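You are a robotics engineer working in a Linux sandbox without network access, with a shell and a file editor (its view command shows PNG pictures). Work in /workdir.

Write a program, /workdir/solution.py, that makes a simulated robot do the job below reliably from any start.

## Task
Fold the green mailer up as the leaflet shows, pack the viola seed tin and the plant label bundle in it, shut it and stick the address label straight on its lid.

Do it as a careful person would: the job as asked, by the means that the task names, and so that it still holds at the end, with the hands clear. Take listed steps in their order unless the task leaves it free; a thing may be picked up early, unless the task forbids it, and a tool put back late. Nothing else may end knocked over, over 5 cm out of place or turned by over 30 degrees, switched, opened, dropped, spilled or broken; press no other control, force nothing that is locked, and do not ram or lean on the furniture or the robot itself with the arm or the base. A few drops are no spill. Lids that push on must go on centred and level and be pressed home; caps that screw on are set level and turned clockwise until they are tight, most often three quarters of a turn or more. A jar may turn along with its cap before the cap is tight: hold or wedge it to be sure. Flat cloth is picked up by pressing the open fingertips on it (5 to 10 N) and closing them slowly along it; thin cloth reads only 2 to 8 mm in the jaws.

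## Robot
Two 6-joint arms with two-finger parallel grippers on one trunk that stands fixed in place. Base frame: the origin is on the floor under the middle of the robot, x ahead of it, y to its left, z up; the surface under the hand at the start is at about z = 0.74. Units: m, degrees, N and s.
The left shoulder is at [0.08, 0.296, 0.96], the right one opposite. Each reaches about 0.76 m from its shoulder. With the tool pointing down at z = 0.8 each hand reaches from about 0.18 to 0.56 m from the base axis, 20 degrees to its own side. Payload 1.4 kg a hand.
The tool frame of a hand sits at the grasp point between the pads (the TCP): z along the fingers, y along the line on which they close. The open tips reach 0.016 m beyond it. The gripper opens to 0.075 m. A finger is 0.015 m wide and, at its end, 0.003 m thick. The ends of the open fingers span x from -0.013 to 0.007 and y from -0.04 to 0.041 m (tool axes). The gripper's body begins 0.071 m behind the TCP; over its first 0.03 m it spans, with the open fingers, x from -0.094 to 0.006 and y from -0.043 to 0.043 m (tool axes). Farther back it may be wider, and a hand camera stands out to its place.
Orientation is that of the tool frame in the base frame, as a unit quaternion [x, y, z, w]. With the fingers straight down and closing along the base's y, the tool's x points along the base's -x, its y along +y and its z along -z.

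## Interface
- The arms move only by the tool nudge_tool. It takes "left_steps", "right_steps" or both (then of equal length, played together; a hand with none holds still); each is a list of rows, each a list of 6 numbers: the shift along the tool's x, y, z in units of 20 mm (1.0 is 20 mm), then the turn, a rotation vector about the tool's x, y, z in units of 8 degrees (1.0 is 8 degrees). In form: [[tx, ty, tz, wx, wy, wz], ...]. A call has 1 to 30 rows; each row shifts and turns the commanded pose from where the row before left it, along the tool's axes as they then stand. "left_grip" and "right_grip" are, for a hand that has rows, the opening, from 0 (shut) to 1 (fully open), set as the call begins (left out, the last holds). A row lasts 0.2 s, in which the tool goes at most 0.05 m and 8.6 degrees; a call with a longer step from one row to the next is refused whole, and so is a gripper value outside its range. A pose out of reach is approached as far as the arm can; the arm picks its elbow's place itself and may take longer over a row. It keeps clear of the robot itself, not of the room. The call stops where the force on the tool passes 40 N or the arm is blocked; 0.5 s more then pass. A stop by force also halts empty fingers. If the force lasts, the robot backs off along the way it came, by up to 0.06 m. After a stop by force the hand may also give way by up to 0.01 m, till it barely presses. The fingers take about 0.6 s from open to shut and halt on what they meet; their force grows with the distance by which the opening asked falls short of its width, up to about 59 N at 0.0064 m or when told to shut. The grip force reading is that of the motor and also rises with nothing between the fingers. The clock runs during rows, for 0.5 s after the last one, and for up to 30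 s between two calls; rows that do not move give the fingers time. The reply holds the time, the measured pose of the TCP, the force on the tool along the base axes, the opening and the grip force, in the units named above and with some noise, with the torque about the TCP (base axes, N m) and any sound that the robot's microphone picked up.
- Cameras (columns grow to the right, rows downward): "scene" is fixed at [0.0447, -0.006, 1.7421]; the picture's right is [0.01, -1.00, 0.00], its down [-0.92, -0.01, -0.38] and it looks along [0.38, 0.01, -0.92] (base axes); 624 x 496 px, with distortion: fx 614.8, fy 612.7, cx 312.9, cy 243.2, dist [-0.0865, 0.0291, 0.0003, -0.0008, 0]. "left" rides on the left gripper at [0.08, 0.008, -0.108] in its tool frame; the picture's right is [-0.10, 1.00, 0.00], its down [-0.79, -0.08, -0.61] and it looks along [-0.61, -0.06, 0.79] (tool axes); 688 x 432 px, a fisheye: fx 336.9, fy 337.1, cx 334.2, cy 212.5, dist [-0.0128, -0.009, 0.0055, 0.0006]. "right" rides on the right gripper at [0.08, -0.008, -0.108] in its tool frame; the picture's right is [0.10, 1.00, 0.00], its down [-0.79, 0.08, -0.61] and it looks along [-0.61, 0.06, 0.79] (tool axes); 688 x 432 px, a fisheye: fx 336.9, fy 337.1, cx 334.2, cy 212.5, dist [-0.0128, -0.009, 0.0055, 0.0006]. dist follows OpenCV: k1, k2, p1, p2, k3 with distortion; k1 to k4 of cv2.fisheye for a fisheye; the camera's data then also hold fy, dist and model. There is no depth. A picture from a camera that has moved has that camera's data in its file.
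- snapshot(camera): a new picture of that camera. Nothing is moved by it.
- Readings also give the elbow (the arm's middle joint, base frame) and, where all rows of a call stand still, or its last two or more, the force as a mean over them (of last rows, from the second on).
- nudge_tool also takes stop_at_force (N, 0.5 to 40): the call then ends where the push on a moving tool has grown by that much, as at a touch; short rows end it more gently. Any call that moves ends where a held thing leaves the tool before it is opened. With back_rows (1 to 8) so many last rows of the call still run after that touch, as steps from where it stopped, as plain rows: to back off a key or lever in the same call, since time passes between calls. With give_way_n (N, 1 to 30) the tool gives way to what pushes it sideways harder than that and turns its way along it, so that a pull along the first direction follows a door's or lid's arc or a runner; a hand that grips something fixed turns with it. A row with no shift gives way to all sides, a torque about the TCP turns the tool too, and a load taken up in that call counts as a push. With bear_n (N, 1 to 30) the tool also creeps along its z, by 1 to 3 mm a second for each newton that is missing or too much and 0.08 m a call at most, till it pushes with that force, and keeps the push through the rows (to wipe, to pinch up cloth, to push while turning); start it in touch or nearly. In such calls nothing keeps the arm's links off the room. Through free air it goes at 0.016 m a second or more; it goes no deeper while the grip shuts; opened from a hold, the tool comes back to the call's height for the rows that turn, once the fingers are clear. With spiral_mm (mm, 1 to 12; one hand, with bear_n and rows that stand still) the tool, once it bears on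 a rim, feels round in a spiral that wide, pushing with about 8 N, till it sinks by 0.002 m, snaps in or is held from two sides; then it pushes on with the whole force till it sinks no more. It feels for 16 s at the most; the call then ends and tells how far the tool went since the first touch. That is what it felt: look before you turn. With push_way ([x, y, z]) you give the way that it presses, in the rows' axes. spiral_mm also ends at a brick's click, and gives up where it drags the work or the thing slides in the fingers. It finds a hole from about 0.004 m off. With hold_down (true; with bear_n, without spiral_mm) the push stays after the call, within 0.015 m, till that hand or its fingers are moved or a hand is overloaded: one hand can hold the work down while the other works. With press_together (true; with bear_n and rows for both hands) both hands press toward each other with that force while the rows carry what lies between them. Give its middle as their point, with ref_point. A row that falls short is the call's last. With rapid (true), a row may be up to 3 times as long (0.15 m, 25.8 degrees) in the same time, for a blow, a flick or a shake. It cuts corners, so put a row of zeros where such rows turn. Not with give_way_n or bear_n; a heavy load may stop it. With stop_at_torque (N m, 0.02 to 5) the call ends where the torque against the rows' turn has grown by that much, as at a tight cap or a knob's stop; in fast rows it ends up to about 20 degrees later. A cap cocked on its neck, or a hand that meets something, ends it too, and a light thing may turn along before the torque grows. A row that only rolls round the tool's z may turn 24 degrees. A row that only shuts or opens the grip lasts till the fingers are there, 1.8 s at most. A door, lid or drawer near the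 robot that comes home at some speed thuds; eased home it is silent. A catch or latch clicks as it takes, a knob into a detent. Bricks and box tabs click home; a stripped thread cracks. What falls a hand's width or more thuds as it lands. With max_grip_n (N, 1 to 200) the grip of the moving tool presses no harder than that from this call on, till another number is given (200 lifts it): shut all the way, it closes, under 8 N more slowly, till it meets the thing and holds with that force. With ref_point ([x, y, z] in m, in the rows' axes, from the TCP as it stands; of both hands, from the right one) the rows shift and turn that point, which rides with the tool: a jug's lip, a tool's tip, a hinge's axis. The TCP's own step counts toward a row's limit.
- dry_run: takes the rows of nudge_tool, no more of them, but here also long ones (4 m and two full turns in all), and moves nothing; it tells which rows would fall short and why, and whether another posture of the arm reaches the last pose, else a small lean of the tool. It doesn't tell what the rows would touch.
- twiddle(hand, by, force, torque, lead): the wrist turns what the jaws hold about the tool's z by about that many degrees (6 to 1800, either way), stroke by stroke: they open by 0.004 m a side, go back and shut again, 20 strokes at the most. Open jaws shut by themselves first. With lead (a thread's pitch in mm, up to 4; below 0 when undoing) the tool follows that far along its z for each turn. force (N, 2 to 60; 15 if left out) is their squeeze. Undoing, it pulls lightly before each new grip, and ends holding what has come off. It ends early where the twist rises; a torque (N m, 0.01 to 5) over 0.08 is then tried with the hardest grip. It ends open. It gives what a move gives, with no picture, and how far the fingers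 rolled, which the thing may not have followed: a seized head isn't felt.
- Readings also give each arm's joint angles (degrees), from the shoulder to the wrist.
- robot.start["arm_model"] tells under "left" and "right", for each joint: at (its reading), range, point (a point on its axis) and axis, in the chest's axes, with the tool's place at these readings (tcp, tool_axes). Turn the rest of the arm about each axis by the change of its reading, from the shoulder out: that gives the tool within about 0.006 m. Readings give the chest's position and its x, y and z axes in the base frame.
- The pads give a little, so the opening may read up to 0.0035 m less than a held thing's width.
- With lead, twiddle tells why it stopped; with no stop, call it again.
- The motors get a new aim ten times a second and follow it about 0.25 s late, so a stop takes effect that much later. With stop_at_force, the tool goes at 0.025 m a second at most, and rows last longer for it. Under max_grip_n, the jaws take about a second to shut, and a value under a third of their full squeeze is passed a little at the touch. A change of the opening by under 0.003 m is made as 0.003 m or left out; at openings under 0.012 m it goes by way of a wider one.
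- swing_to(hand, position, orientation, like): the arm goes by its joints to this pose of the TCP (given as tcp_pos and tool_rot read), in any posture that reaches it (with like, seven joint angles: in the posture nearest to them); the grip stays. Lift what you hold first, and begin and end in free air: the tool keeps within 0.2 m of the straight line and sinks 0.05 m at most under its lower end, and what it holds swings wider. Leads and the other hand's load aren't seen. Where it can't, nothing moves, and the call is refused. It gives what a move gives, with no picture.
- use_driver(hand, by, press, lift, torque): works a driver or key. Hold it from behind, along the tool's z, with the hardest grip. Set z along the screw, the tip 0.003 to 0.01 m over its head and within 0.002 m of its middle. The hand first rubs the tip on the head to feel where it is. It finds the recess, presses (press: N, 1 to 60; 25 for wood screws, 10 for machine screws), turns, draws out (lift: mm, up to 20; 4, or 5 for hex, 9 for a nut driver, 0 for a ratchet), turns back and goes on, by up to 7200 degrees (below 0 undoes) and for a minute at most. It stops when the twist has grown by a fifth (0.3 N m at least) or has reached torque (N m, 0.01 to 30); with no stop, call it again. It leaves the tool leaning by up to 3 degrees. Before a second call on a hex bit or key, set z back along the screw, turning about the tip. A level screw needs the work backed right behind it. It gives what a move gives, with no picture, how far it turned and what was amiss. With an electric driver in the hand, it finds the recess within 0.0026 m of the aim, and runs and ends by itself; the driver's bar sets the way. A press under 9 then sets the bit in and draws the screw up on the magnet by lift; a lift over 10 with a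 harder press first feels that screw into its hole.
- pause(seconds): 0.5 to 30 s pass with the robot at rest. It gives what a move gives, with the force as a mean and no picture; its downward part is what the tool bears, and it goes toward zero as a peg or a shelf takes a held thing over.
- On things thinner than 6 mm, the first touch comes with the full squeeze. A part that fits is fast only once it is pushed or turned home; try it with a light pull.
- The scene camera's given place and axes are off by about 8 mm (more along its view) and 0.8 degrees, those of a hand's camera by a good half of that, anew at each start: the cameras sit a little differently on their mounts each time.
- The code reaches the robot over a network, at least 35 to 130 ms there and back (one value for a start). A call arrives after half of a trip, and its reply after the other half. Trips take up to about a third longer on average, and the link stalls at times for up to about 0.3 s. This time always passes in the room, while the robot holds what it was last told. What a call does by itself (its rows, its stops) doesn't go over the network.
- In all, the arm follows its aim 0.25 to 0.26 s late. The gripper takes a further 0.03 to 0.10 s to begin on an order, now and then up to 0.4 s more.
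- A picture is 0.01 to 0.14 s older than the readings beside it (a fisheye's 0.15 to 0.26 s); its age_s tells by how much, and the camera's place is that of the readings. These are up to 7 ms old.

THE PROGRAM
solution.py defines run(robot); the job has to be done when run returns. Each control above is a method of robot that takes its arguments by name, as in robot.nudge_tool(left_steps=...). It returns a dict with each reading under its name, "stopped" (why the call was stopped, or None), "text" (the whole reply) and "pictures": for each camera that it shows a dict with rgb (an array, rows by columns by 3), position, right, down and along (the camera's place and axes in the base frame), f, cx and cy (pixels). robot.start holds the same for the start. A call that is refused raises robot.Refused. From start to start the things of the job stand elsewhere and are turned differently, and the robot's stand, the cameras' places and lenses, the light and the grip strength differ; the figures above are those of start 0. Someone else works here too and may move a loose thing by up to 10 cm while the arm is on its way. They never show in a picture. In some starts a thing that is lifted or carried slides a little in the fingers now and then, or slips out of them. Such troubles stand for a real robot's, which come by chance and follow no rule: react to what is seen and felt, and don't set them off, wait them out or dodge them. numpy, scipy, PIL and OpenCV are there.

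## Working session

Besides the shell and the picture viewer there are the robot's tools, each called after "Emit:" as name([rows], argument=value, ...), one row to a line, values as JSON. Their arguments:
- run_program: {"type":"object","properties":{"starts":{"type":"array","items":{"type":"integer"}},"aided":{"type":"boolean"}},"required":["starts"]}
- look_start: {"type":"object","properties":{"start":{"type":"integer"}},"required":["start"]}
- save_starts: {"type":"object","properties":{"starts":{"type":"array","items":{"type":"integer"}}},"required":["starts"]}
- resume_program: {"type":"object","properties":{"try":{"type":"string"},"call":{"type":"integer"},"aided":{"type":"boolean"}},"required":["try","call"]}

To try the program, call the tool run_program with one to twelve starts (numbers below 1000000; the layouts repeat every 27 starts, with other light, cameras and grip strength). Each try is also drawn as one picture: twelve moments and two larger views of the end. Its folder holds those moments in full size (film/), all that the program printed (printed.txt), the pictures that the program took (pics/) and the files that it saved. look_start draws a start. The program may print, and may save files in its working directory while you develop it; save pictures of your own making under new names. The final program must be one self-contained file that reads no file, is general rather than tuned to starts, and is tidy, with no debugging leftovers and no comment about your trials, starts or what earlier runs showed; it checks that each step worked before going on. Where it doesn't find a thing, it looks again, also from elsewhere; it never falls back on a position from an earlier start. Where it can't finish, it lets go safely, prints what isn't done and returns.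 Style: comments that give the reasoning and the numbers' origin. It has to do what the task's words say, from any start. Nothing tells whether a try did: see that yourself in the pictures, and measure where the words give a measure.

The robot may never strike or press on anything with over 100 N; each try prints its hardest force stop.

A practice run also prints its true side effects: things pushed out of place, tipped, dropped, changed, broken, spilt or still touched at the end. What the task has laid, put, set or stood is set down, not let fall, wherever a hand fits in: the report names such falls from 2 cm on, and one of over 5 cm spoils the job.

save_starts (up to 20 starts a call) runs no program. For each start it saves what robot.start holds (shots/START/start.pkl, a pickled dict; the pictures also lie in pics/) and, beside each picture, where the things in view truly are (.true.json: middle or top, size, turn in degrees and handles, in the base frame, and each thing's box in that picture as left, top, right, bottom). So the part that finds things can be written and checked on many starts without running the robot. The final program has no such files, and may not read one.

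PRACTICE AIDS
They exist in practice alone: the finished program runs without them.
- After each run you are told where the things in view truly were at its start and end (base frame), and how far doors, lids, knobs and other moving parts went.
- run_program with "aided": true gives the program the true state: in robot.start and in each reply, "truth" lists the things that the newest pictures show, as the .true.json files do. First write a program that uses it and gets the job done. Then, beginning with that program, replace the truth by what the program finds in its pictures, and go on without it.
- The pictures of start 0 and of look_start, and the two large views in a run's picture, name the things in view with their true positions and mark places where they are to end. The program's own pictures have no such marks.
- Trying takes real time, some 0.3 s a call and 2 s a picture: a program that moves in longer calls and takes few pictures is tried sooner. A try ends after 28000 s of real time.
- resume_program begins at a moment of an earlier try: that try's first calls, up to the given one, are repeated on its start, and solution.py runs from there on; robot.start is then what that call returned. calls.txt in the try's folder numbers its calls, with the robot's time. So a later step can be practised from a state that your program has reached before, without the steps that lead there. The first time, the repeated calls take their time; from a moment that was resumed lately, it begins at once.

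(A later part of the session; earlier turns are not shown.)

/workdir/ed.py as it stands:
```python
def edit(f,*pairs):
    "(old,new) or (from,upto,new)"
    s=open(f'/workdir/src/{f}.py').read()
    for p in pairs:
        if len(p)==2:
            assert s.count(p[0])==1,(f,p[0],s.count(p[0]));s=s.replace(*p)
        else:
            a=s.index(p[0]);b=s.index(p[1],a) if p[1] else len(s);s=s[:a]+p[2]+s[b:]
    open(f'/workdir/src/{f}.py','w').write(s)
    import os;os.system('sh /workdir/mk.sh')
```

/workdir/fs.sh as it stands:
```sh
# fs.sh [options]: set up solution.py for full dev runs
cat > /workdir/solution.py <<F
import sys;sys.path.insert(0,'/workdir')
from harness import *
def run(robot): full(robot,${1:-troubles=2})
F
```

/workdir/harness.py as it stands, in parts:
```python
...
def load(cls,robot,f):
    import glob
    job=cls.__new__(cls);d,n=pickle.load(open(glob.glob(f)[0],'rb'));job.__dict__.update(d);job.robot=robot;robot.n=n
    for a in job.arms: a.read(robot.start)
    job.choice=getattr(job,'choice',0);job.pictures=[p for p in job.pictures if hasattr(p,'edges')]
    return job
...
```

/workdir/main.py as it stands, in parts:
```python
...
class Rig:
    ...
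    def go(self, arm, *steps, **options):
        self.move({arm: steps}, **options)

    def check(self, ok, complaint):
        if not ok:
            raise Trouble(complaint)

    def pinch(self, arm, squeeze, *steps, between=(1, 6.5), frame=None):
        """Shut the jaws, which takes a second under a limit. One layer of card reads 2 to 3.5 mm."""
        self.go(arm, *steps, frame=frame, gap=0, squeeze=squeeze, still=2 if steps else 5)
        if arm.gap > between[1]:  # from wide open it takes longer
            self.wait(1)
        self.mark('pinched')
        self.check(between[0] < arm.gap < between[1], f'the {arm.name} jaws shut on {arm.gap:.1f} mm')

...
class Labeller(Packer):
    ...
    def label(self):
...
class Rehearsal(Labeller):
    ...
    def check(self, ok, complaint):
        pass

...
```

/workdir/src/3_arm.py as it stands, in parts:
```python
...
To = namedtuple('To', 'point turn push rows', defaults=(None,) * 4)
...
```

View /workdir/v/a.png

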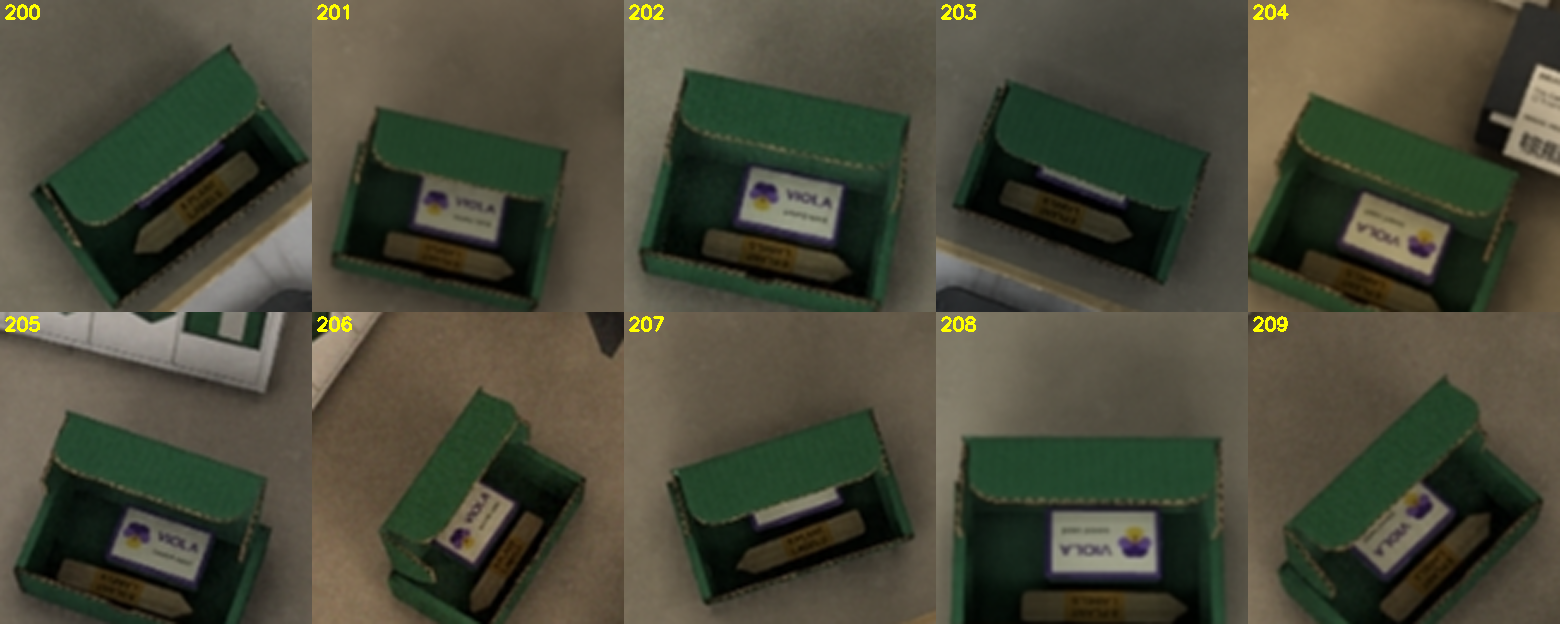

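```bash
cd /workdir && python - <<'F'
from ed import edit
edit('9_label',
("""        self.go(arm, To(before, turn), To(on), frame=frame, stride=10, still=1)
        self.pinch(arm, 20, between=(-1, 2))
""","""        self.go(arm, To(before, turn), frame=frame, stride=10)
        # The feeder's edge is only 8 mm beyond the fingertips. Jaws that catch it try again less deep;
        # those that slide off it are stopped as if they had lost something, but do have the label.
        for back in (0, 5, 9):
            self.go(arm, To(on - back * turn[:, 2]), frame=frame, gap=34, stride=10, still=2)
            with suppress(Trouble):
                self.pinch(arm, 20, between=(-1, 2))
            if arm.gap < 2:
                break
        self.check(arm.gap < 2, 'the jaws caught the feeder')
"""))
F
sed -n 95,222p src/3_arm.py; python - <<'F'
import pickle,glob,numpy as np
for d in sorted(glob.glob('/workdir/runs/119_*')):
    L=pickle.load(open(d+'/logs.pkl','rb'))
    t=[t for nm,k,r,m in L[-6:] for t in r.get('truth',[]) if t['name']=='address label'][-1];print(d[-8:],{k:v for k,v in t.items() if k not in('box','name')})
F
sh fs.sh troubles=4
```

```text
    def read(self, reply):
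        self.reading = (1000 * np.array(reply[self.name + '_tcp_pos']),
                        Rotation.from_quat(reply[self.name + '_tool_rot']).as_matrix())
        self.q = posture(self.reading[0] - self.base, self.reading[1])
        self.gap, self.squeeze = 1000 * reply[self.name + '_finger_gap'], reply[self.name + '_grip_force']

    def resync(self, sent=None):
        """Aim at where the hand is. After a stop the robot's command is that pose too."""
        self.sent, self.aim_q, self.aim = sent or self.reading, self.q, self.true_pose(self.q)
        self.push, self.heading = np.zeros(3), np.zeros(6)

    def told_pose(self, q):
        tcp, tool = linkage(q)[:2]
        return self.base + tcp, tool

    def true_pose(self, q, errors=None):
        errors = self.errors if errors is None else errors
        tcp, tool = linkage(q + errors[:6])[:2]
        tilt = rotation(errors[9:12])
        return self.base + errors[6:9] + tilt @ tcp, tilt @ tool

    def true_camera(self, q, errors=None):
        errors = self.errors if errors is None else errors
        tcp, tool = self.true_pose(q, errors)
        return tcp + tool @ (self.mount[0] + errors[12:15]), tool @ rotation(errors[15:]) @ self.mount[1]

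    def motor(self, tcp, tool):
        """The middle of the motor that stands out from the wrist, away from the shoulder."""
        centre = tcp - tool @ WRIST_TO_TCP
        return centre + 70 * unit(np.cross(tool[..., 2], np.cross(Z, centre - self.base)))

    def balls(self, q):
        """The hand's balls in the room, then those of the wrist's motor and of the forearm."""
        tcp, tool = self.true_pose(q)
        forearm = self.base + np.linspace(*linkage(q + self.errors[:6])[2][2:4], 4)
        return (np.vstack([tcp + HAND_BALLS[:, :3] @ tool.T, self.motor(tcp, tool), forearm]),
                np.r_[HAND_BALLS[:, 3], MOTOR_RADIUS, np.full(4, 36)])

    def chest_room(self, guards):
        """From the guard balls to the trunk's beam and to this arm's own column on it."""
        def corner(out, up):
            return np.hypot(np.maximum(out, 0), np.maximum(up, 0)) + np.minimum(np.maximum(out, up), 0)

        beam = corner(guards[..., 0] - 152, guards[..., 2] - 846)
        column = corner(norm(guards[..., :2] - self.base[:2]) - 42, guards[..., 2] - 988)
        return (np.minimum(beam, column) - GUARD_BALLS[:, 3]).min(-1)

    def joints_at(self, step, frame, tip=TIP):
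        """The joints for a step of a path, whether or not they are within their range."""
        end, tool, _ = self.goal(step, frame, self.mirror @ tip)
        return self.joints_for(end - tool @ self.mirror @ tip, tool)

    def joints_of(self, picture):
        """The joints' readings at a picture, which follow from its camera's told place."""
        tool = picture.told[1] @ self.mount[1].T
        return posture(picture.told[0] - tool @ self.mount[0] - self.base, tool)

    def joints_for(self, tcp, tool):
        tilt = rotation(self.errors[9:12])
        return posture((tcp - self.base - self.errors[6:9]) @ tilt, tilt.T @ tool) - self.errors[:6]

    def deflection(self, q, push, tip):
        """How far beyond q the soft joints must be asked to go for that push. A hand that trails
        its command by some 150 mm counts as blocked, so far out the push is cut short."""
        tcp, tool, points, axes = linkage(q + self.errors[:6])
        levers = np.cross(axes, tcp + tool @ tip - points)
        change = levers @ push / JOINT_STIFFNESS
        return change * 125 / max(125, norm(change @ levers))

    def solve(self, point, tool, tip, push):
        """Joints that put the tip on the point. At their ends and at the trunk the tool's attitude gives way."""
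        def crowding(q):
            return max(0, 8 - self.chest_room(chest_guards(*self.told_pose(q + self.deflection(q, push, tip)))))

        def misses(q):
            tcp, turned = self.true_pose(q)
            return np.r_[tcp + turned @ tip - point, 10 * rotvec_of(turned @ tool.T), crowding(q) / 3]

        q = self.joints_for(point - tool @ tip, tool)
        # A roll that is beyond both of its ends stays at the nearer one.
        q[5] -= 2 * np.pi * round((q[5] - self.aim_q[5] / 2) / (2 * np.pi))
        if leeway(q).min() > 0 and not crowding(q):
            return q
        best = least_squares(misses, np.clip(q, JOINT_LOW + 0.01, JOINT_HIGH - 0.01), bounds=(JOINT_LOW, JOINT_HIGH),
                             ftol=1e-4)
        if norm(best.fun[:3]) > 5:
            raise Trouble(f'the {self.name} hand cannot reach that far')
        return best.x

    def command(self, q, push, tip):
        """The pose to ask for so that the joints come to rest at q and exert that push."""
        self.heading = np.clip(self.heading + (q - self.aim_q) / np.radians(0.15), -1, 1)
        self.aim_q = q
        tcp, tool, points, _ = linkage(q)
        levers = norm(np.array([points[2], points[3], tcp - tool @ vec(44, 0, 100)])[:, :2] - points[1, :2]).sum()
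        lag = JOINT_LAG + np.eye(6)[1] * SHOULDER_LAG * levers
        return self.told_pose(np.clip(q - JOINT_SAG + lag * self.heading + self.deflection(q, push, tip),
                                      JOINT_LOW - 0.015, JOINT_HIGH + 0.015))

    def goal(self, step, frame, tip):
        """The tip's place, the tool's axes and the push at the end of a step, in the base frame."""
        origin, axes = frame[0], frame[1] @ self.mirror
        return (self.aim[0] + self.aim[1] @ tip if step.point is None else origin + axes @ step.point,
                self.aim[1] if step.turn is None else axes @ step.turn @ self.mirror,
                self.push if step.push is None else axes @ (step.push * np.ones(3)))

    def plan(self, steps, frame, tip, stride):
        """One command a row. The tip goes straight; the attitude goes the way of the joints."""
        tip, commands = self.mirror @ tip, []
        for step in steps:
            start, q0, push0 = self.aim[0] + self.aim[1] @ tip, self.aim_q, self.push
            end, tool, push = self.goal(step, frame, tip)
            q1 = self.solve(end, tool, tip, push)
            rows = step.rows or int(np.ceil(max(norm(end - start) / stride, np.degrees(abs(q1 - q0).max()) / 8,
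                                                norm(rotvec_of(tool @ self.aim[1].T)) / np.radians(6.5),
                                                norm(push - push0) / 5, 1) - 1e-6))
            for t in np.arange(1, rows + 1) / rows:
                force = push0 + t * (push - push0)
                q = q1 if t == 1 else self.solve(start + t * (end - start), self.true_pose(q0 + t * (q1 - q0))[1], tip, force)
                commands.append(self.command(q, force, tip))
            self.aim, self.push = (end - tool @ tip, tool), push
        return commands

    def local(self, pose, frame, tip):
        axes = frame[1] @ self.mirror
        return (pose[0] + pose[1] @ self.mirror @ tip - frame[0]) @ axes, axes.T @ pose[1] @ self.mirror


start132 {'centre': [0.408, -0.024, 0.802], 'size': [0.06, 0.085, 0.0], 'yaw': -91.0, 'tilt': 3, 'foot_top_z': [0.8, 0.804]}
start139 {'centre': [0.426, -0.027, 0.802], 'size': [0.06, 0.085, 0.0], 'yaw': -88.0, 'tilt': 3, 'foot_top_z': [0.8, 0.804]}
_start28 {'centre': [0.412, -0.031, 0.802], 'size': [0.06, 0.085, 0.0], 'yaw': -86.0, 'tilt': 2, 'foot_top_z': [0.8, 0.804]}
_start37 {'centre': [0.384, -0.067, 0.802], 'size': [0.06, 0.085, 0.0], 'yaw': -94.0, 'tilt': 2, 'foot_top_z': [0.8, 0.804]}
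_start43 {'centre': [0.43, -0.045, 0.802], 'size': [0.06, 0.085, 0.0], 'yaw': -83.0, 'tilt': 3, 'foot_top_z': [0.8, 0.805]}
```

Emit:
run_program(starts=[318,319,320,321,322,323,324,325,326,327], aided=true)

```text
start 318: the program ran to its end; ended at 1308 s after 686 calls; force stops 0; side effects: none; picture: runs/121_start318/film.png
truly, at the start (base frame, m): green mailer middle [0.318, 0.061, 0.741], turned -60.0 degrees; viola seed tin middle [0.247, 0.427, 0.748], turned 122.0 degrees; green mailer inside top [0.321, 0.063, 0.743], turned -60.0 degrees; plant label bundle middle [0.462, 0.414, 0.748], turned -141.0 degrees; address label middle [0.371, -0.294, 0.815], turned -103.0 degrees; green mailer front wall middle [0.246, 0.019, 0.741], turned to 0.0 degrees (shut 90.0, open 0.0); green mailer right front ear middle [0.304, -0.078, 0.741], turned to -0.0 degrees (shut 90.0, open 0.0); green mailer right outer wall middle [0.38, -0.046, 0.741], turned to -0.0 degrees (shut 90.0, open 0.0); green mailer left back ear middle [0.332, 0.201, 0.741], turned to 0.0 degrees (shut 90.0, open 0.0); green mailer left lid wing middle [0.41, 0.235, 0.741], turned to 0.0 degrees (shut 90.0, open 0.0); green mailer left front ear middle [0.189, 0.118, 0.741], turned to -0.0 degrees (shut 90.0, open 0.0); green mailer left inner wall middle [0.222, 0.227, 0.741], turned to 0.0 degrees (shut 90.0, open 0.0); green mailer right wall top middle [0.397, -0.075, 0.741], turned to 0.0 degrees (shut 90.0, open 0.0); green mailer left wall top middle [0.239, 0.198, 0.741], turned to 0.0 degrees (shut 90.0, open 0.0); green mailer back wall middle [0.391, 0.104, 0.741], turned to -0.0 degrees (shut 90.0, open 0.0); green mailer left outer wall middle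 [0.256, 0.169, 0.741], turned to -0.0 degrees (shut 90.0, open 0.0)
truly, at the end (base frame, m): address label middle [0.374, 0.015, 0.802], turned -89.0 degrees; green mailer right wall top middle [0.375, -0.055, 0.802], turned to 91.6 degrees (shut 90.0, open 0.0); green mailer left wall top middle [0.37, 0.126, 0.803], turned to 76.8 degrees (shut 90.0, open 0.0); green mailer right outer wall middle [0.375, -0.058, 0.772], turned to 89.6 degrees (shut 90.0, open 0.0); green mailer left outer wall middle [0.37, 0.129, 0.772], turned to 89.7 degrees (shut 90.0, open 0.0); green mailer right lid wing middle [0.376, -0.047, 0.778], turned to 89.1 degrees (shut 90.0, open 0.0); green mailer right inner wall middle [0.375, -0.051, 0.772], turned to 87.7 degrees (shut 90.0, open 0.0); green mailer left inner wall middle [0.37, 0.122, 0.774], turned to 102.3 degrees (shut 90.0, open 0.0); label feeder middle [0.411, -0.304, 0.777], turned -103.0 degrees; green mailer lid middle [0.373, 0.036, 0.8], turned to 91.5 degrees (shut 90.0, open 0.0); green mailer front wall middle [0.319, 0.034, 0.772], turned to 89.3 degrees (shut 90.0, open 0.0); green mailer tuck flap middle [0.322, 0.034, 0.771], turned to 88.1 degrees (shut 90.0, open 0.0); green mailer back wall middle [0.426, 0.037, 0.772], turned to 91.1 degrees (shut 90.0, open 0.0); cover card middle [0.308, 0.585, 0.751], turned -89.0 degrees; batten rest middle [0.356, 0.585, 0.744], turned -90.0 degrees; blue blotter middle [0.393, 0.585, 0.751], turned -89.0 degrees
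truly, parts that move: green mailer front wall turns from 90 (shut) to 0 (open) degrees: 0 at the start, 0 to 142.3 on the way, 89.3 at the end; green mailer right front ear turns from 90 (shut) to 0 (open) degrees: -0 at the start, -16.1 to 140.5 on the way, 89.5 at the end; green mailer right outer wall turns from 90 (shut) to 0 (open) degrees: -0 at the start, -0.1 to 90.4 on the way, 89.6 at the end; green mailer left back ear turns from 90 (shut) to 0 (open) degrees: 0 at the start, -27.8 to 164 on the way, 89.5 at the end; green mailer left lid wing turns from 90 (shut) to 0 (open) degrees: 0 at the start, -33.6 to 150.1 on the way, 89 at the end; green mailer left front ear turns from 90 (shut) to 0 (open) degrees: -0 at the start, -33.1 to 158.7 on the way, 89.5 at the end; green mailer left inner wall turns from 90 (shut) to 0 (open) degrees: 0 at the start, -0.1 to 111.6 on the way, 102.3 at the end; green mailer right wall top turns from 90 (shut) to 0 (open) degrees: 0 at the start, 0 to 99.2 on the way, 91.6 at the end
405 While trying to pack the seed tin: the viola seed tin slipped from the jaws.
433 While trying to pack the seed tin: the viola seed tin slipped from the jaws.
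The mailer is folded, packed, shut and labelled.

start 319: the program ran to its end; ended at 1125 s after 605 calls; force stops 1, the hardest at 40 N; side effects: none; picture: runs/121_start319/film.png
truly, at the start (base frame, m): green mailer middle [0.375, -0.008, 0.741], turned -78.0 degrees; viola seed tin middle [0.336, 0.322, 0.748], turned 127.0 degrees; green mailer inside top [0.379, -0.007, 0.743], turned -78.0 degrees; plant label bundle middle [0.521, 0.248, 0.748], turned 28.0 degrees; address label middle [0.366, -0.43, 0.815], turned -113.0 degrees; pink blotter middle [0.323, 0.485, 0.751], turned -91.0 degrees; green mailer right front ear middle [0.319, -0.137, 0.741], turned to -0.0 degrees (shut 90.0, open 0.0); green mailer right outer wall middle [0.402, -0.129, 0.741], turned to -0.0 degrees (shut 90.0, open 0.0); cover card middle [0.408, 0.485, 0.751], turned -89.0 degrees; green mailer right wall top middle [0.409, -0.162, 0.741], turned to 0.0 degrees (shut 90.0, open 0.0); green mailer front wall middle [0.293, -0.026, 0.741], turned to 0.0 degrees (shut 90.0, open 0.0); green mailer right inner wall middle [0.416, -0.195, 0.741], turned to 0.0 degrees (shut 90.0, open 0.0); green mailer right back ear middle [0.48, -0.101, 0.741], turned to 0.0 degrees (shut 90.0, open 0.0); batten rest middle [0.456, 0.485, 0.744], turned -90.0 degrees; thick washer middle [0.388, 0.63, 0.743], turned -90.0 degrees; green mailer back wall middle [0.457, 0.01, 0.741], turned to -0.0 degrees (shut 90.0, open 0.0)
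truly, at the end (base frame, m): address label middle [0.376, -0.065, 0.802], turned -91.0 degrees; green mailer left wall top middle [0.378, 0.046, 0.803], turned to 77.4 degrees (shut 90.0, open 0.0); green mailer right wall top middle [0.375, -0.134, 0.802], turned to 92.0 degrees (shut 90.0, open 0.0); green mailer right outer wall middle [0.375, -0.138, 0.772], turned to 89.6 degrees (shut 90.0, open 0.0); green mailer left outer wall middle [0.378, 0.049, 0.772], turned to 89.7 degrees (shut 90.0, open 0.0); green mailer left inner wall middle [0.378, 0.042, 0.774], turned to 101.8 degrees (shut 90.0, open 0.0); green mailer right lid wing middle [0.376, -0.126, 0.778], turned to 89.0 degrees (shut 90.0, open 0.0); green mailer right inner wall middle [0.375, -0.13, 0.772], turned to 87.3 degrees (shut 90.0, open 0.0); green mailer lid middle [0.377, -0.044, 0.8], turned to 91.4 degrees (shut 90.0, open 0.0); green mailer front wall middle [0.323, -0.043, 0.772], turned to 89.3 degrees (shut 90.0, open 0.0); label feeder middle [0.404, -0.446, 0.777], turned -113.0 degrees; green mailer back wall middle [0.43, -0.045, 0.772], turned to 91.1 degrees (shut 90.0, open 0.0); pink blotter middle [0.323, 0.485, 0.751], turned -91.0 degrees; cover card middle [0.408, 0.485, 0.751], turned -89.0 degrees; batten rest middle [0.456, 0.485, 0.744], turned -90.0 degrees; blue blotter middle [0.493, 0.485, 0.751], turned -89.0 degrees
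truly, parts that move: green mailer right front ear turns from 90 (shut) to 0 (open) degrees: -0 at the start, -34.1 to 157.7 on the way, 89.5 at the end; green mailer right outer wall turns from 90 (shut) to 0 (open) degrees: -0 at the start, -4.3 to 90.2 on the way, 89.6 at the end; green mailer right wall top turns from 90 (shut) to 0 (open) degrees: 0 at the start, -0.1 to 99 on the way, 92 at the end; green mailer front wall turns from 90 (shut) to 0 (open) degrees: 0 at the start, -0.1 to 147.1 on the way, 89.3 at the end; green mailer right inner wall turns from 90 (shut) to 0 (open) degrees: 0 at the start, -0.1 to 107.9 on the way, 87.3 at the end; green mailer right back ear turns from 90 (shut) to 0 (open) degrees: 0 at the start, -23.3 to 155.4 on the way, 89.5 at the end; green mailer back wall turns from 90 (shut) to 0 (open) degrees: -0 at the start, -0 to 94.4 on the way, 91.1 at the end; green mailer left inner wall turns from 90 (shut) to 0 (open) degrees: 0 at the start, -0.1 to 114.3 on the way, 101.8 at the end
The mailer is folded, packed, shut and labelled.

start 320: the program ran to its end; ended at 1268 s after 668 calls; force stops 0; side effects: none; picture: runs/121_start320/film.png
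truly, at the start (base frame, m): green mailer middle [0.373, -0.06, 0.741], turned -74.0 degrees; viola seed tin middle [0.405, 0.265, 0.748], turned 66.0 degrees; green mailer inside top [0.377, -0.059, 0.743], turned -74.0 degrees; plant label bundle middle [0.557, 0.219, 0.748], turned -26.0 degrees; address label middle [0.483, -0.332, 0.815], turned -90.0 degrees; green mailer right front ear middle [0.324, -0.191, 0.741], turned to -0.0 degrees (shut 90.0, open 0.0); green mailer right outer wall middle [0.406, -0.179, 0.741], turned to -0.0 degrees (shut 90.0, open 0.0); green mailer right wall top middle [0.415, -0.212, 0.741], turned to 0.0 degrees (shut 90.0, open 0.0); green mailer right inner wall middle [0.424, -0.244, 0.741], turned to 0.0 degrees (shut 90.0, open 0.0); green mailer front wall middle [0.292, -0.082, 0.741], turned to 0.0 degrees (shut 90.0, open 0.0); green mailer right back ear middle [0.483, -0.147, 0.741], turned to 0.0 degrees (shut 90.0, open 0.0); green mailer left inner wall middle [0.321, 0.124, 0.741], turned to 0.0 degrees (shut 90.0, open 0.0); green mailer left wall top middle [0.33, 0.092, 0.741], turned to 0.0 degrees (shut 90.0, open 0.0); green mailer left front ear middle [0.263, 0.027, 0.741], turned to -0.0 degrees (shut 90.0, open 0.0); green mailer back wall middle [0.454, -0.037, 0.741], turned to -0.0 degrees (shut 90.0, open 0.0); green mailer left outer wall middle [0.339, 0.06, 0.741], turned to -0.0 degrees (shut 90.0, open 0.0)
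truly, at the end (base frame, m): address label middle [0.414, -0.032, 0.802], turned -90.0 degrees; green mailer left wall top middle [0.415, 0.079, 0.803], turned to 81.7 degrees (shut 90.0, open 0.0); green mailer right wall top middle [0.414, -0.102, 0.802], turned to 91.9 degrees (shut 90.0, open 0.0); green mailer left outer wall middle [0.415, 0.082, 0.772], turned to 89.6 degrees (shut 90.0, open 0.0); green mailer right outer wall middle [0.414, -0.105, 0.772], turned to 89.6 degrees (shut 90.0, open 0.0); green mailer left inner wall middle [0.415, 0.075, 0.774], turned to 97.6 degrees (shut 90.0, open 0.0); green mailer left lid wing middle [0.417, 0.071, 0.778], turned to 89.0 degrees (shut 90.0, open 0.0); green mailer right lid wing middle [0.415, -0.094, 0.778], turned to 89.0 degrees (shut 90.0, open 0.0); green mailer right inner wall middle [0.414, -0.098, 0.772], turned to 87.4 degrees (shut 90.0, open 0.0); label feeder middle [0.524, -0.332, 0.777], turned -90.0 degrees; green mailer lid middle [0.415, -0.012, 0.8], turned to 91.4 degrees (shut 90.0, open 0.0); green mailer front wall middle [0.361, -0.011, 0.772], turned to 89.3 degrees (shut 90.0, open 0.0); green mailer tuck flap middle [0.364, -0.011, 0.771], turned to 88.1 degrees (shut 90.0, open 0.0); green mailer back wall middle [0.468, -0.012, 0.772], turned to 91.1 degrees (shut 90.0, open 0.0); cover card middle [0.358, 0.485, 0.751], turned -89.0 degrees; batten rest middle [0.406, 0.485, 0.744], turned -90.0 degrees
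truly, parts that move: green mailer right front ear turns from 90 (shut) to 0 (open) degrees: -0 at the start, -34.2 to 160.4 on the way, 89.5 at the end; green mailer right outer wall turns from 90 (shut) to 0 (open) degrees: -0 at the start, -0.7 to 90.5 on the way, 89.6 at the end; green mailer right wall top turns from 90 (shut) to 0 (open) degrees: 0 at the start, -1.3 to 99.4 on the way, 91.9 at the end; green mailer right inner wall turns from 90 (shut) to 0 (open) degrees: 0 at the start, -1.3 to 111.9 on the way, 87.4 at the end; green mailer front wall turns from 90 (shut) to 0 (open) degrees: 0 at the start, 0 to 148.4 on the way, 89.3 at the end; green mailer right back ear turns from 90 (shut) to 0 (open) degrees: 0 at the start, -27.2 to 158.3 on the way, 89.5 at the end; green mailer left inner wall turns from 90 (shut) to 0 (open) degrees: 0 at the start, -0.1 to 110.3 on the way, 97.6 at the end; green mailer left wall top turns from 90 (shut) to 0 (open) degrees: 0 at the start, -0.1 to 94.7 on the way, 81.7 at the end
552 While trying to fold the right wing: the crease wing_r is at 6 degrees.
The mailer is folded, packed, shut and labelled.

start 321: the program ran to its end; ended at 1165 s after 607 calls; force stops 0; side effects: none; picture: runs/121_start321/film.png
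truly, at the start (base frame, m): green mailer middle [0.386, 0.042, 0.741], turned -124.0 degrees; viola seed tin middle [0.335, 0.32, 0.748], turned -94.0 degrees; green mailer inside top [0.389, 0.04, 0.743], turned -124.0 degrees; plant label bundle middle [0.439, 0.267, 0.748], turned 76.0 degrees; address label middle [0.519, -0.405, 0.815], turned -88.0 degrees; green mailer right wall top middle [0.297, -0.088, 0.741], turned to 0.0 degrees (shut 90.0, open 0.0); green mailer right outer wall middle [0.316, -0.06, 0.741], turned to -0.0 degrees (shut 90.0, open 0.0); green mailer right inner wall middle [0.278, -0.115, 0.741], turned to 0.0 degrees (shut 90.0, open 0.0); green mailer right back ear middle [0.39, -0.098, 0.741], turned to 0.0 degrees (shut 90.0, open 0.0); green mailer right front ear middle [0.254, -0.005, 0.741], turned to -0.0 degrees (shut 90.0, open 0.0); pink blotter middle [0.323, 0.485, 0.751], turned -91.0 degrees; green mailer right lid wing middle [0.465, -0.138, 0.741], turned to 0.0 degrees (shut 90.0, open 0.0); green mailer back wall middle [0.455, -0.005, 0.741], turned to -0.0 degrees (shut 90.0, open 0.0); green mailer front wall middle [0.317, 0.09, 0.741], turned to 0.0 degrees (shut 90.0, open 0.0); cover card middle [0.408, 0.485, 0.751], turned -89.0 degrees; green mailer lid middle [0.523, -0.051, 0.741], turned to -0.0 degrees (shut 90.0, open 0.0)
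truly, at the end (base frame, m): address label middle [0.412, -0.022, 0.802], turned -89.0 degrees; green mailer right wall top middle [0.41, -0.092, 0.802], turned to 92.0 degrees (shut 90.0, open 0.0); green mailer left wall top middle [0.409, 0.089, 0.803], turned to 84.9 degrees (shut 90.0, open 0.0); green mailer right outer wall middle [0.41, -0.095, 0.772], turned to 89.6 degrees (shut 90.0, open 0.0); green mailer left outer wall middle [0.409, 0.092, 0.772], turned to 89.6 degrees (shut 90.0, open 0.0); green mailer right lid wing middle [0.411, -0.084, 0.778], turned to 89.4 degrees (shut 90.0, open 0.0); green mailer left inner wall middle [0.409, 0.085, 0.773], turned to 94.4 degrees (shut 90.0, open 0.0); green mailer left lid wing middle [0.41, 0.081, 0.778], turned to 89.0 degrees (shut 90.0, open 0.0); green mailer right inner wall middle [0.41, -0.088, 0.772], turned to 87.3 degrees (shut 90.0, open 0.0); green mailer lid middle [0.41, -0.001, 0.8], turned to 91.2 degrees (shut 90.0, open 0.0); green mailer tuck flap middle [0.358, -0.002, 0.771], turned to 88.4 degrees (shut 90.0, open 0.0); green mailer front wall middle [0.355, -0.002, 0.772], turned to 89.3 degrees (shut 90.0, open 0.0); green mailer back wall middle [0.462, -0.001, 0.772], turned to 91.1 degrees (shut 90.0, open 0.0); label feeder middle [0.559, -0.404, 0.777], turned -88.0 degrees; cover card middle [0.408, 0.485, 0.751], turned -89.0 degrees; pink blotter middle [0.323, 0.485, 0.751], turned -91.0 degrees
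truly, parts that move: green mailer right wall top turns from 90 (shut) to 0 (open) degrees: 0 at the start, -0.7 to 94.9 on the way, 92 at the end; green mailer right outer wall turns from 90 (shut) to 0 (open) degrees: -0 at the start, -7.5 to 90.4 on the way, 89.6 at the end; green mailer right inner wall turns from 90 (shut) to 0 (open) degrees: 0 at the start, -0.1 to 110.7 on the way, 87.3 at the end; green mailer right back ear turns from 90 (shut) to 0 (open) degrees: 0 at the start, -27.8 to 166.4 on the way, 89.5 at the end; green mailer right front ear turns from 90 (shut) to 0 (open) degrees: -0 at the start, -33.4 to 160.6 on the way, 89.5 at the end; green mailer right lid wing turns from 90 (shut) to 0 (open) degrees: 0 at the start, -9.6 to 153.5 on the way, 89.4 at the end; green mailer back wall turns from 90 (shut) to 0 (open) degrees: -0 at the start, -0 to 93.6 on the way, 91.1 at the end; green mailer front wall turns from 90 (shut) to 0 (open) degrees: 0 at the start, 0 to 147.2 on the way, 89.3 at the end
The mailer is folded, packed, shut and labelled.

start 322: the program ran to its end; ended at 1162 s after 608 calls; force stops 0; side effects: none; picture: runs/121_start322/film.png
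truly, at the start (base frame, m): green mailer middle [0.319, -0.019, 0.741], turned -69.0 degrees; viola seed tin middle [0.472, 0.281, 0.748], turned -87.0 degrees; green mailer inside top [0.322, -0.018, 0.743], turned -69.0 degrees; plant label bundle middle [0.269, 0.278, 0.748], turned -33.0 degrees; address label middle [0.48, -0.334, 0.815], turned -57.0 degrees; green mailer right front ear middle [0.283, -0.155, 0.741], turned to -0.0 degrees (shut 90.0, open 0.0); green mailer right outer wall middle [0.364, -0.134, 0.741], turned to -0.0 degrees (shut 90.0, open 0.0); green mailer right wall top middle [0.376, -0.166, 0.741], turned to 0.0 degrees (shut 90.0, open 0.0); green mailer front wall middle [0.241, -0.05, 0.741], turned to 0.0 degrees (shut 90.0, open 0.0); green mailer left back ear middle [0.354, 0.117, 0.741], turned to 0.0 degrees (shut 90.0, open 0.0); green mailer left inner wall middle [0.249, 0.159, 0.741], turned to 0.0 degrees (shut 90.0, open 0.0); green mailer right inner wall middle [0.389, -0.197, 0.741], turned to 0.0 degrees (shut 90.0, open 0.0); green mailer left wall top middle [0.261, 0.128, 0.741], turned to 0.0 degrees (shut 90.0, open 0.0); green mailer left lid wing middle [0.435, 0.139, 0.741], turned to 0.0 degrees (shut 90.0, open 0.0); green mailer right back ear middle [0.437, -0.094, 0.741], turned to 0.0 degrees (shut 90.0, open 0.0); green mailer left outer wall middle [0.273, 0.096, 0.741], turned to -0.0 degrees (shut 90.0, open 0.0)
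truly, at the end (base frame, m): address label middle [0.416, -0.035, 0.802], turned -87.0 degrees; green mailer left wall top middle [0.406, 0.077, 0.803], turned to 77.4 degrees (shut 90.0, open 0.0); green mailer right wall top middle [0.419, -0.103, 0.803], turned to 90.1 degrees (shut 90.0, open 0.0); green mailer right outer wall middle [0.419, -0.106, 0.772], turned to 89.5 degrees (shut 90.0, open 0.0); green mailer left outer wall middle [0.406, 0.081, 0.772], turned to 89.7 degrees (shut 90.0, open 0.0); green mailer left inner wall middle [0.406, 0.073, 0.774], turned to 101.8 degrees (shut 90.0, open 0.0); green mailer right lid wing middle [0.419, -0.095, 0.778], turned to 89.0 degrees (shut 90.0, open 0.0); green mailer right inner wall middle [0.418, -0.099, 0.773], turned to 89.2 degrees (shut 90.0, open 0.0); label feeder middle [0.514, -0.312, 0.777], turned -57.0 degrees; green mailer lid middle [0.413, -0.013, 0.8], turned to 91.5 degrees (shut 90.0, open 0.0); green mailer front wall middle [0.359, -0.016, 0.772], turned to 89.3 degrees (shut 90.0, open 0.0); green mailer back wall middle [0.465, -0.009, 0.772], turned to 91.1 degrees (shut 90.0, open 0.0); blue blotter middle [0.393, 0.485, 0.751], turned -89.0 degrees; batten rest middle [0.356, 0.485, 0.744], turned -90.0 degrees; cover card middle [0.308, 0.485, 0.751], turned -89.0 degrees; cover card middle [0.478, 0.485, 0.751], turned -91.0 degrees
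truly, parts that move: green mailer right front ear turns from 90 (shut) to 0 (open) degrees: -0 at the start, -20.6 to 154.3 on the way, 89.5 at the end; green mailer right outer wall turns from 90 (shut) to 0 (open) degrees: -0 at the start, -0.2 to 90.4 on the way, 89.5 at the end; green mailer right wall top turns from 90 (shut) to 0 (open) degrees: 0 at the start, 0 to 99.5 on the way, 90.1 at the end; green mailer front wall turns from 90 (shut) to 0 (open) degrees: 0 at the start, 0 to 143.8 on the way, 89.3 at the end; green mailer left back ear turns from 90 (shut) to 0 (open) degrees: 0 at the start, -27.8 to 163.4 on the way, 89.5 at the end; green mailer left inner wall turns from 90 (shut) to 0 (open) degrees: 0 at the start, -0.2 to 110.5 on the way, 101.8 at the end; green mailer right inner wall turns from 90 (shut) to 0 (open) degrees: 0 at the start, 0 to 109.3 on the way, 89.2 at the end; green mailer left wall top turns from 90 (shut) to 0 (open) degrees: 0 at the start, -0.2 to 86.9 on the way, 77.4 at the end
The mailer is folded, packed, shut and labelled.

start 323: the program ran to its end; ended at 1347 s after 721 calls; force stops 1, the hardest at 40 N; side effects: none; picture: runs/121_start323/film.png
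truly, at the start (base frame, m): green mailer middle [0.283, 0.176, 0.741], turned -91.0 degrees; viola seed tin middle [0.284, 0.469, 0.748], turned -146.0 degrees; green mailer inside top [0.287, 0.176, 0.743], turned -91.0 degrees; plant label bundle middle [0.423, 0.414, 0.748], turned 161.0 degrees; address label middle [0.389, -0.252, 0.815], turned -101.0 degrees; green mailer right wall top middle [0.281, 0.019, 0.741], turned to 0.0 degrees (shut 90.0, open 0.0); green mailer right inner wall middle [0.28, -0.015, 0.741], turned to 0.0 degrees (shut 90.0, open 0.0); green mailer right outer wall middle [0.281, 0.052, 0.741], turned to -0.0 degrees (shut 90.0, open 0.0); green mailer right front ear middle [0.199, 0.064, 0.741], turned to -0.0 degrees (shut 90.0, open 0.0); green mailer right back ear middle [0.364, 0.062, 0.741], turned to 0.0 degrees (shut 90.0, open 0.0); green mailer left wall top middle [0.286, 0.334, 0.741], turned to 0.0 degrees (shut 90.0, open 0.0); green mailer left outer wall middle [0.285, 0.3, 0.741], turned to -0.0 degrees (shut 90.0, open 0.0); green mailer left inner wall middle [0.286, 0.368, 0.741], turned to 0.0 degrees (shut 90.0, open 0.0); green mailer left back ear middle [0.368, 0.288, 0.741], turned to 0.0 degrees (shut 90.0, open 0.0); green mailer left front ear middle [0.202, 0.291, 0.741], turned to -0.0 degrees (shut 90.0, open 0.0); green mailer front wall middle [0.199, 0.178, 0.741], turned to -0.0 degrees (shut 90.0, open 0.0)
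truly, at the end (base frame, m): address label middle [0.377, 0.017, 0.802], turned -90.0 degrees; green mailer right wall top middle [0.378, -0.052, 0.802], turned to 91.4 degrees (shut 90.0, open 0.0); green mailer left wall top middle [0.375, 0.129, 0.803], turned to 76.9 degrees (shut 90.0, open 0.0); green mailer right outer wall middle [0.378, -0.055, 0.772], turned to 89.6 degrees (shut 90.0, open 0.0); green mailer left outer wall middle [0.375, 0.132, 0.772], turned to 89.7 degrees (shut 90.0, open 0.0); green mailer right lid wing middle [0.379, -0.044, 0.778], turned to 89.0 degrees (shut 90.0, open 0.0); green mailer right inner wall middle [0.378, -0.048, 0.772], turned to 87.9 degrees (shut 90.0, open 0.0); green mailer left inner wall middle [0.375, 0.125, 0.774], turned to 102.3 degrees (shut 90.0, open 0.0); label feeder middle [0.429, -0.26, 0.777], turned -101.0 degrees; green mailer lid middle [0.377, 0.039, 0.8], turned to 91.4 degrees (shut 90.0, open 0.0); green mailer front wall middle [0.322, 0.038, 0.772], turned to 89.3 degrees (shut 90.0, open 0.0); green mailer back wall middle [0.429, 0.039, 0.772], turned to 91.1 degrees (shut 90.0, open 0.0); cover card middle [0.358, 0.635, 0.751], turned -89.0 degrees; pink blotter middle [0.273, 0.635, 0.751], turned -91.0 degrees; batten rest middle [0.405, 0.635, 0.744], turned -90.0 degrees; blue blotter middle [0.443, 0.635, 0.751], turned -89.0 degrees
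truly, parts that move: green mailer right wall top turns from 90 (shut) to 0 (open) degrees: 0 at the start, -0.2 to 99.3 on the way, 91.4 at the end; green mailer right inner wall turns from 90 (shut) to 0 (open) degrees: 0 at the start, -0.1 to 109.7 on the way, 87.9 at the end; green mailer right outer wall turns from 90 (shut) to 0 (open) degrees: -0 at the start, -0.1 to 90.4 on the way, 89.6 at the end; green mailer right front ear turns from 90 (shut) to 0 (open) degrees: -0 at the start, -27.9 to 155.6 on the way, 89.5 at the end; green mailer right back ear turns from 90 (shut) to 0 (open) degrees: 0 at the start, -25.8 to 161.5 on the way, 89.5 at the end; green mailer left wall top turns from 90 (shut) to 0 (open) degrees: 0 at the start, -0.3 to 82.2 on the way, 76.9 at the end; green mailer left outer wall turns from 90 (shut) to 0 (open) degrees: -0 at the start, -4.3 to 90.6 on the way, 89.7 at the end; green mailer left inner wall turns from 90 (shut) to 0 (open) degrees: 0 at the start, -0.1 to 109.6 on the way, 102.3 at the end
522 While trying to fold the left wing: the crease wing is at 1 degrees.
558 While trying to fold the left wing: the crease wing is at 5 degrees.
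594 While trying to fold the left wing: the crease wing is at 8 degrees.
The mailer is folded, packed, shut and labelled.

start 324: the program ran to its end; ended at 1166 s after 609 calls; force stops 0; side effects: none; picture: runs/121_start324/film.png
truly, at the start (base frame, m): green mailer middle [0.262, 0.03, 0.741], turned -84.0 degrees; viola seed tin middle [0.348, 0.322, 0.748], turned -77.0 degrees; green mailer inside top [0.266, 0.03, 0.743], turned -84.0 degrees; plant label bundle middle [0.457, 0.369, 0.748], turned -151.0 degrees; address label middle [0.477, -0.249, 0.815], turned -65.0 degrees; green mailer left inner wall middle [0.242, 0.22, 0.741], turned to 0.0 degrees (shut 90.0, open 0.0); green mailer left wall top middle [0.245, 0.187, 0.741], turned to 0.0 degrees (shut 90.0, open 0.0); green mailer left back ear middle [0.332, 0.151, 0.741], turned to 0.0 degrees (shut 90.0, open 0.0); green mailer left outer wall middle [0.249, 0.153, 0.741], turned to -0.0 degrees (shut 90.0, open 0.0); green mailer right outer wall middle [0.276, -0.094, 0.741], turned to -0.0 degrees (shut 90.0, open 0.0); green mailer right back ear middle [0.357, -0.074, 0.741], turned to 0.0 degrees (shut 90.0, open 0.0); green mailer right wall top middle [0.279, -0.127, 0.741], turned to 0.0 degrees (shut 90.0, open 0.0); green mailer back wall middle [0.346, 0.039, 0.741], turned to -0.0 degrees (shut 90.0, open 0.0); green mailer right front ear middle [0.192, -0.092, 0.741], turned to -0.0 degrees (shut 90.0, open 0.0); green mailer front wall middle [0.179, 0.021, 0.741], turned to 0.0 degrees (shut 90.0, open 0.0); green mailer left lid wing middle [0.417, 0.151, 0.741], turned to 0.0 degrees (shut 90.0, open 0.0)
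truly, at the end (base frame, m): address label middle [0.409, -0.018, 0.802], turned -87.0 degrees; green mailer left wall top middle [0.403, 0.091, 0.803], turned to 81.5 degrees (shut 90.0, open 0.0); green mailer right wall top middle [0.409, -0.09, 0.803], turned to 83.8 degrees (shut 90.0, open 0.0); green mailer left outer wall middle [0.403, 0.094, 0.772], turned to 89.6 degrees (shut 90.0, open 0.0); green mailer right outer wall middle [0.41, -0.093, 0.772], turned to 89.6 degrees (shut 90.0, open 0.0); green mailer left inner wall middle [0.403, 0.087, 0.774], turned to 97.7 degrees (shut 90.0, open 0.0); green mailer left lid wing middle [0.404, 0.083, 0.778], turned to 89.1 degrees (shut 90.0, open 0.0); green mailer right inner wall middle [0.409, -0.086, 0.773], turned to 95.5 degrees (shut 90.0, open 0.0); green mailer right lid wing middle [0.41, -0.082, 0.778], turned to 89.0 degrees (shut 90.0, open 0.0); label feeder middle [0.514, -0.232, 0.777], turned -65.0 degrees; green mailer lid middle [0.407, 0.001, 0.8], turned to 91.4 degrees (shut 90.0, open 0.0); green mailer front wall middle [0.352, -0.001, 0.772], turned to 89.3 degrees (shut 90.0, open 0.0); green mailer tuck flap middle [0.355, -0.001, 0.771], turned to 88.1 degrees (shut 90.0, open 0.0); green mailer back wall middle [0.459, 0.002, 0.772], turned to 91.1 degrees (shut 90.0, open 0.0); blue blotter middle [0.393, 0.535, 0.751], turned -89.0 degrees; batten rest middle [0.355, 0.535, 0.744], turned -90.0 degrees
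truly, parts that move: green mailer left inner wall turns from 90 (shut) to 0 (open) degrees: 0 at the start, 0 to 109.7 on the way, 97.7 at the end; green mailer left wall top turns from 90 (shut) to 0 (open) degrees: 0 at the start, -0.2 to 99 on the way, 81.5 at the end; green mailer left back ear turns from 90 (shut) to 0 (open) degrees: 0 at the start, -27.4 to 159.1 on the way, 89.5 at the end; green mailer left outer wall turns from 90 (shut) to 0 (open) degrees: -0 at the start, -4.8 to 90.5 on the way, 89.6 at the end; green mailer right outer wall turns from 90 (shut) to 0 (open) degrees: -0 at the start, -0.1 to 90.5 on the way, 89.6 at the end; green mailer right back ear turns from 90 (shut) to 0 (open) degrees: 0 at the start, -27.4 to 164.1 on the way, 89.5 at the end; green mailer right wall top turns from 90 (shut) to 0 (open) degrees: 0 at the start, -0.3 to 88.2 on the way, 83.8 at the end; green mailer back wall turns from 90 (shut) to 0 (open) degrees: -0 at the start, -0.1 to 93 on the way, 91.1 at the end
The mailer is folded, packed, shut and labelled.

start 325: the program ran to its end; ended at 1156 s after 613 calls; force stops 2, the hardest at 40 N; side effects: none; picture: runs/121_start325/film.png
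truly, at the start (base frame, m): green mailer middle [0.343, -0.104, 0.741], turned -105.0 degrees; viola seed tin middle [0.35, 0.261, 0.748], turned -95.0 degrees; green mailer inside top [0.347, -0.105, 0.743], turned -105.0 degrees; plant label bundle middle [0.423, 0.219, 0.748], turned -75.0 degrees; address label middle [0.309, -0.447, 0.815], turned -121.0 degrees; green mailer left inner wall middle [0.393, 0.081, 0.741], turned to 0.0 degrees (shut 90.0, open 0.0); green mailer left wall top middle [0.384, 0.049, 0.741], turned to 0.0 degrees (shut 90.0, open 0.0); green mailer left front ear middle [0.293, 0.027, 0.741], turned to -0.0 degrees (shut 90.0, open 0.0); green mailer left outer wall middle [0.375, 0.016, 0.741], turned to -0.0 degrees (shut 90.0, open 0.0); green mailer right outer wall middle [0.312, -0.224, 0.741], turned to -0.0 degrees (shut 90.0, open 0.0); green mailer right wall top middle [0.303, -0.257, 0.741], turned to 0.0 degrees (shut 90.0, open 0.0); green mailer left back ear middle [0.452, -0.016, 0.741], turned to 0.0 degrees (shut 90.0, open 0.0); green mailer right inner wall middle [0.294, -0.289, 0.741], turned to 0.0 degrees (shut 90.0, open 0.0); green mailer right back ear middle [0.394, -0.235, 0.741], turned to 0.0 degrees (shut 90.0, open 0.0); green mailer right front ear middle [0.234, -0.192, 0.741], turned to -0.0 degrees (shut 90.0, open 0.0); green mailer front wall middle [0.263, -0.083, 0.741], turned to 0.0 degrees (shut 90.0, open 0.0)
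truly, at the end (base frame, m): address label middle [0.408, -0.039, 0.802], turned -86.0 degrees; green mailer right wall top middle [0.405, -0.112, 0.802], turned to 91.9 degrees (shut 90.0, open 0.0); green mailer left wall top middle [0.406, 0.069, 0.802], turned to 93.8 degrees (shut 90.0, open 0.0); green mailer left outer wall middle [0.406, 0.072, 0.772], turned to 89.6 degrees (shut 90.0, open 0.0); green mailer right outer wall middle [0.405, -0.115, 0.772], turned to 89.6 degrees (shut 90.0, open 0.0); green mailer left lid wing middle [0.407, 0.061, 0.778], turned to 89.0 degrees (shut 90.0, open 0.0); green mailer left inner wall middle [0.406, 0.065, 0.772], turned to 85.5 degrees (shut 90.0, open 0.0); green mailer right lid wing middle [0.406, -0.104, 0.778], turned to 89.0 degrees (shut 90.0, open 0.0); green mailer right inner wall middle [0.405, -0.108, 0.772], turned to 87.4 degrees (shut 90.0, open 0.0); green mailer lid middle [0.406, -0.021, 0.8], turned to 91.4 degrees (shut 90.0, open 0.0); green mailer front wall middle [0.352, -0.021, 0.772], turned to 89.3 degrees (shut 90.0, open 0.0); green mailer tuck flap middle [0.355, -0.021, 0.771], turned to 88.2 degrees (shut 90.0, open 0.0); green mailer back wall middle [0.458, -0.022, 0.772], turned to 91.1 degrees (shut 90.0, open 0.0); label feeder middle [0.344, -0.467, 0.777], turned -121.0 degrees; cover card middle [0.358, 0.435, 0.751], turned -89.0 degrees; batten rest middle [0.406, 0.435, 0.744], turned -90.0 degrees
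truly, parts that move: green mailer left inner wall turns from 90 (shut) to 0 (open) degrees: 0 at the start, -0.1 to 110.9 on the way, 85.5 at the end; green mailer left wall top turns from 90 (shut) to 0 (open) degrees: 0 at the start, 0 to 95 on the way, 93.8 at the end; green mailer left front ear turns from 90 (shut) to 0 (open) degrees: -0 at the start, -25.8 to 159 on the way, 89.5 at the end; green mailer left outer wall turns from 90 (shut) to 0 (open) degrees: -0 at the start, -0.1 to 90.4 on the way, 89.6 at the end; green mailer right outer wall turns from 90 (shut) to 0 (open) degrees: -0 at the start, -5.4 to 90.6 on the way, 89.6 at the end; green mailer right wall top turns from 90 (shut) to 0 (open) degrees: 0 at the start, 0 to 99.4 on the way, 91.9 at the end; green mailer left back ear turns from 90 (shut) to 0 (open) degrees: 0 at the start, -30.5 to 163.6 on the way, 89.5 at the end; green mailer right inner wall turns from 90 (shut) to 0 (open) degrees: 0 at the start, -0.1 to 109.4 on the way, 87.4 at the end
The mailer is folded, packed, shut and labelled.

start 326: the program ran to its end; ended at 1124 s after 589 calls; force stops 0; side effects: none; picture: runs/121_start326/film.png
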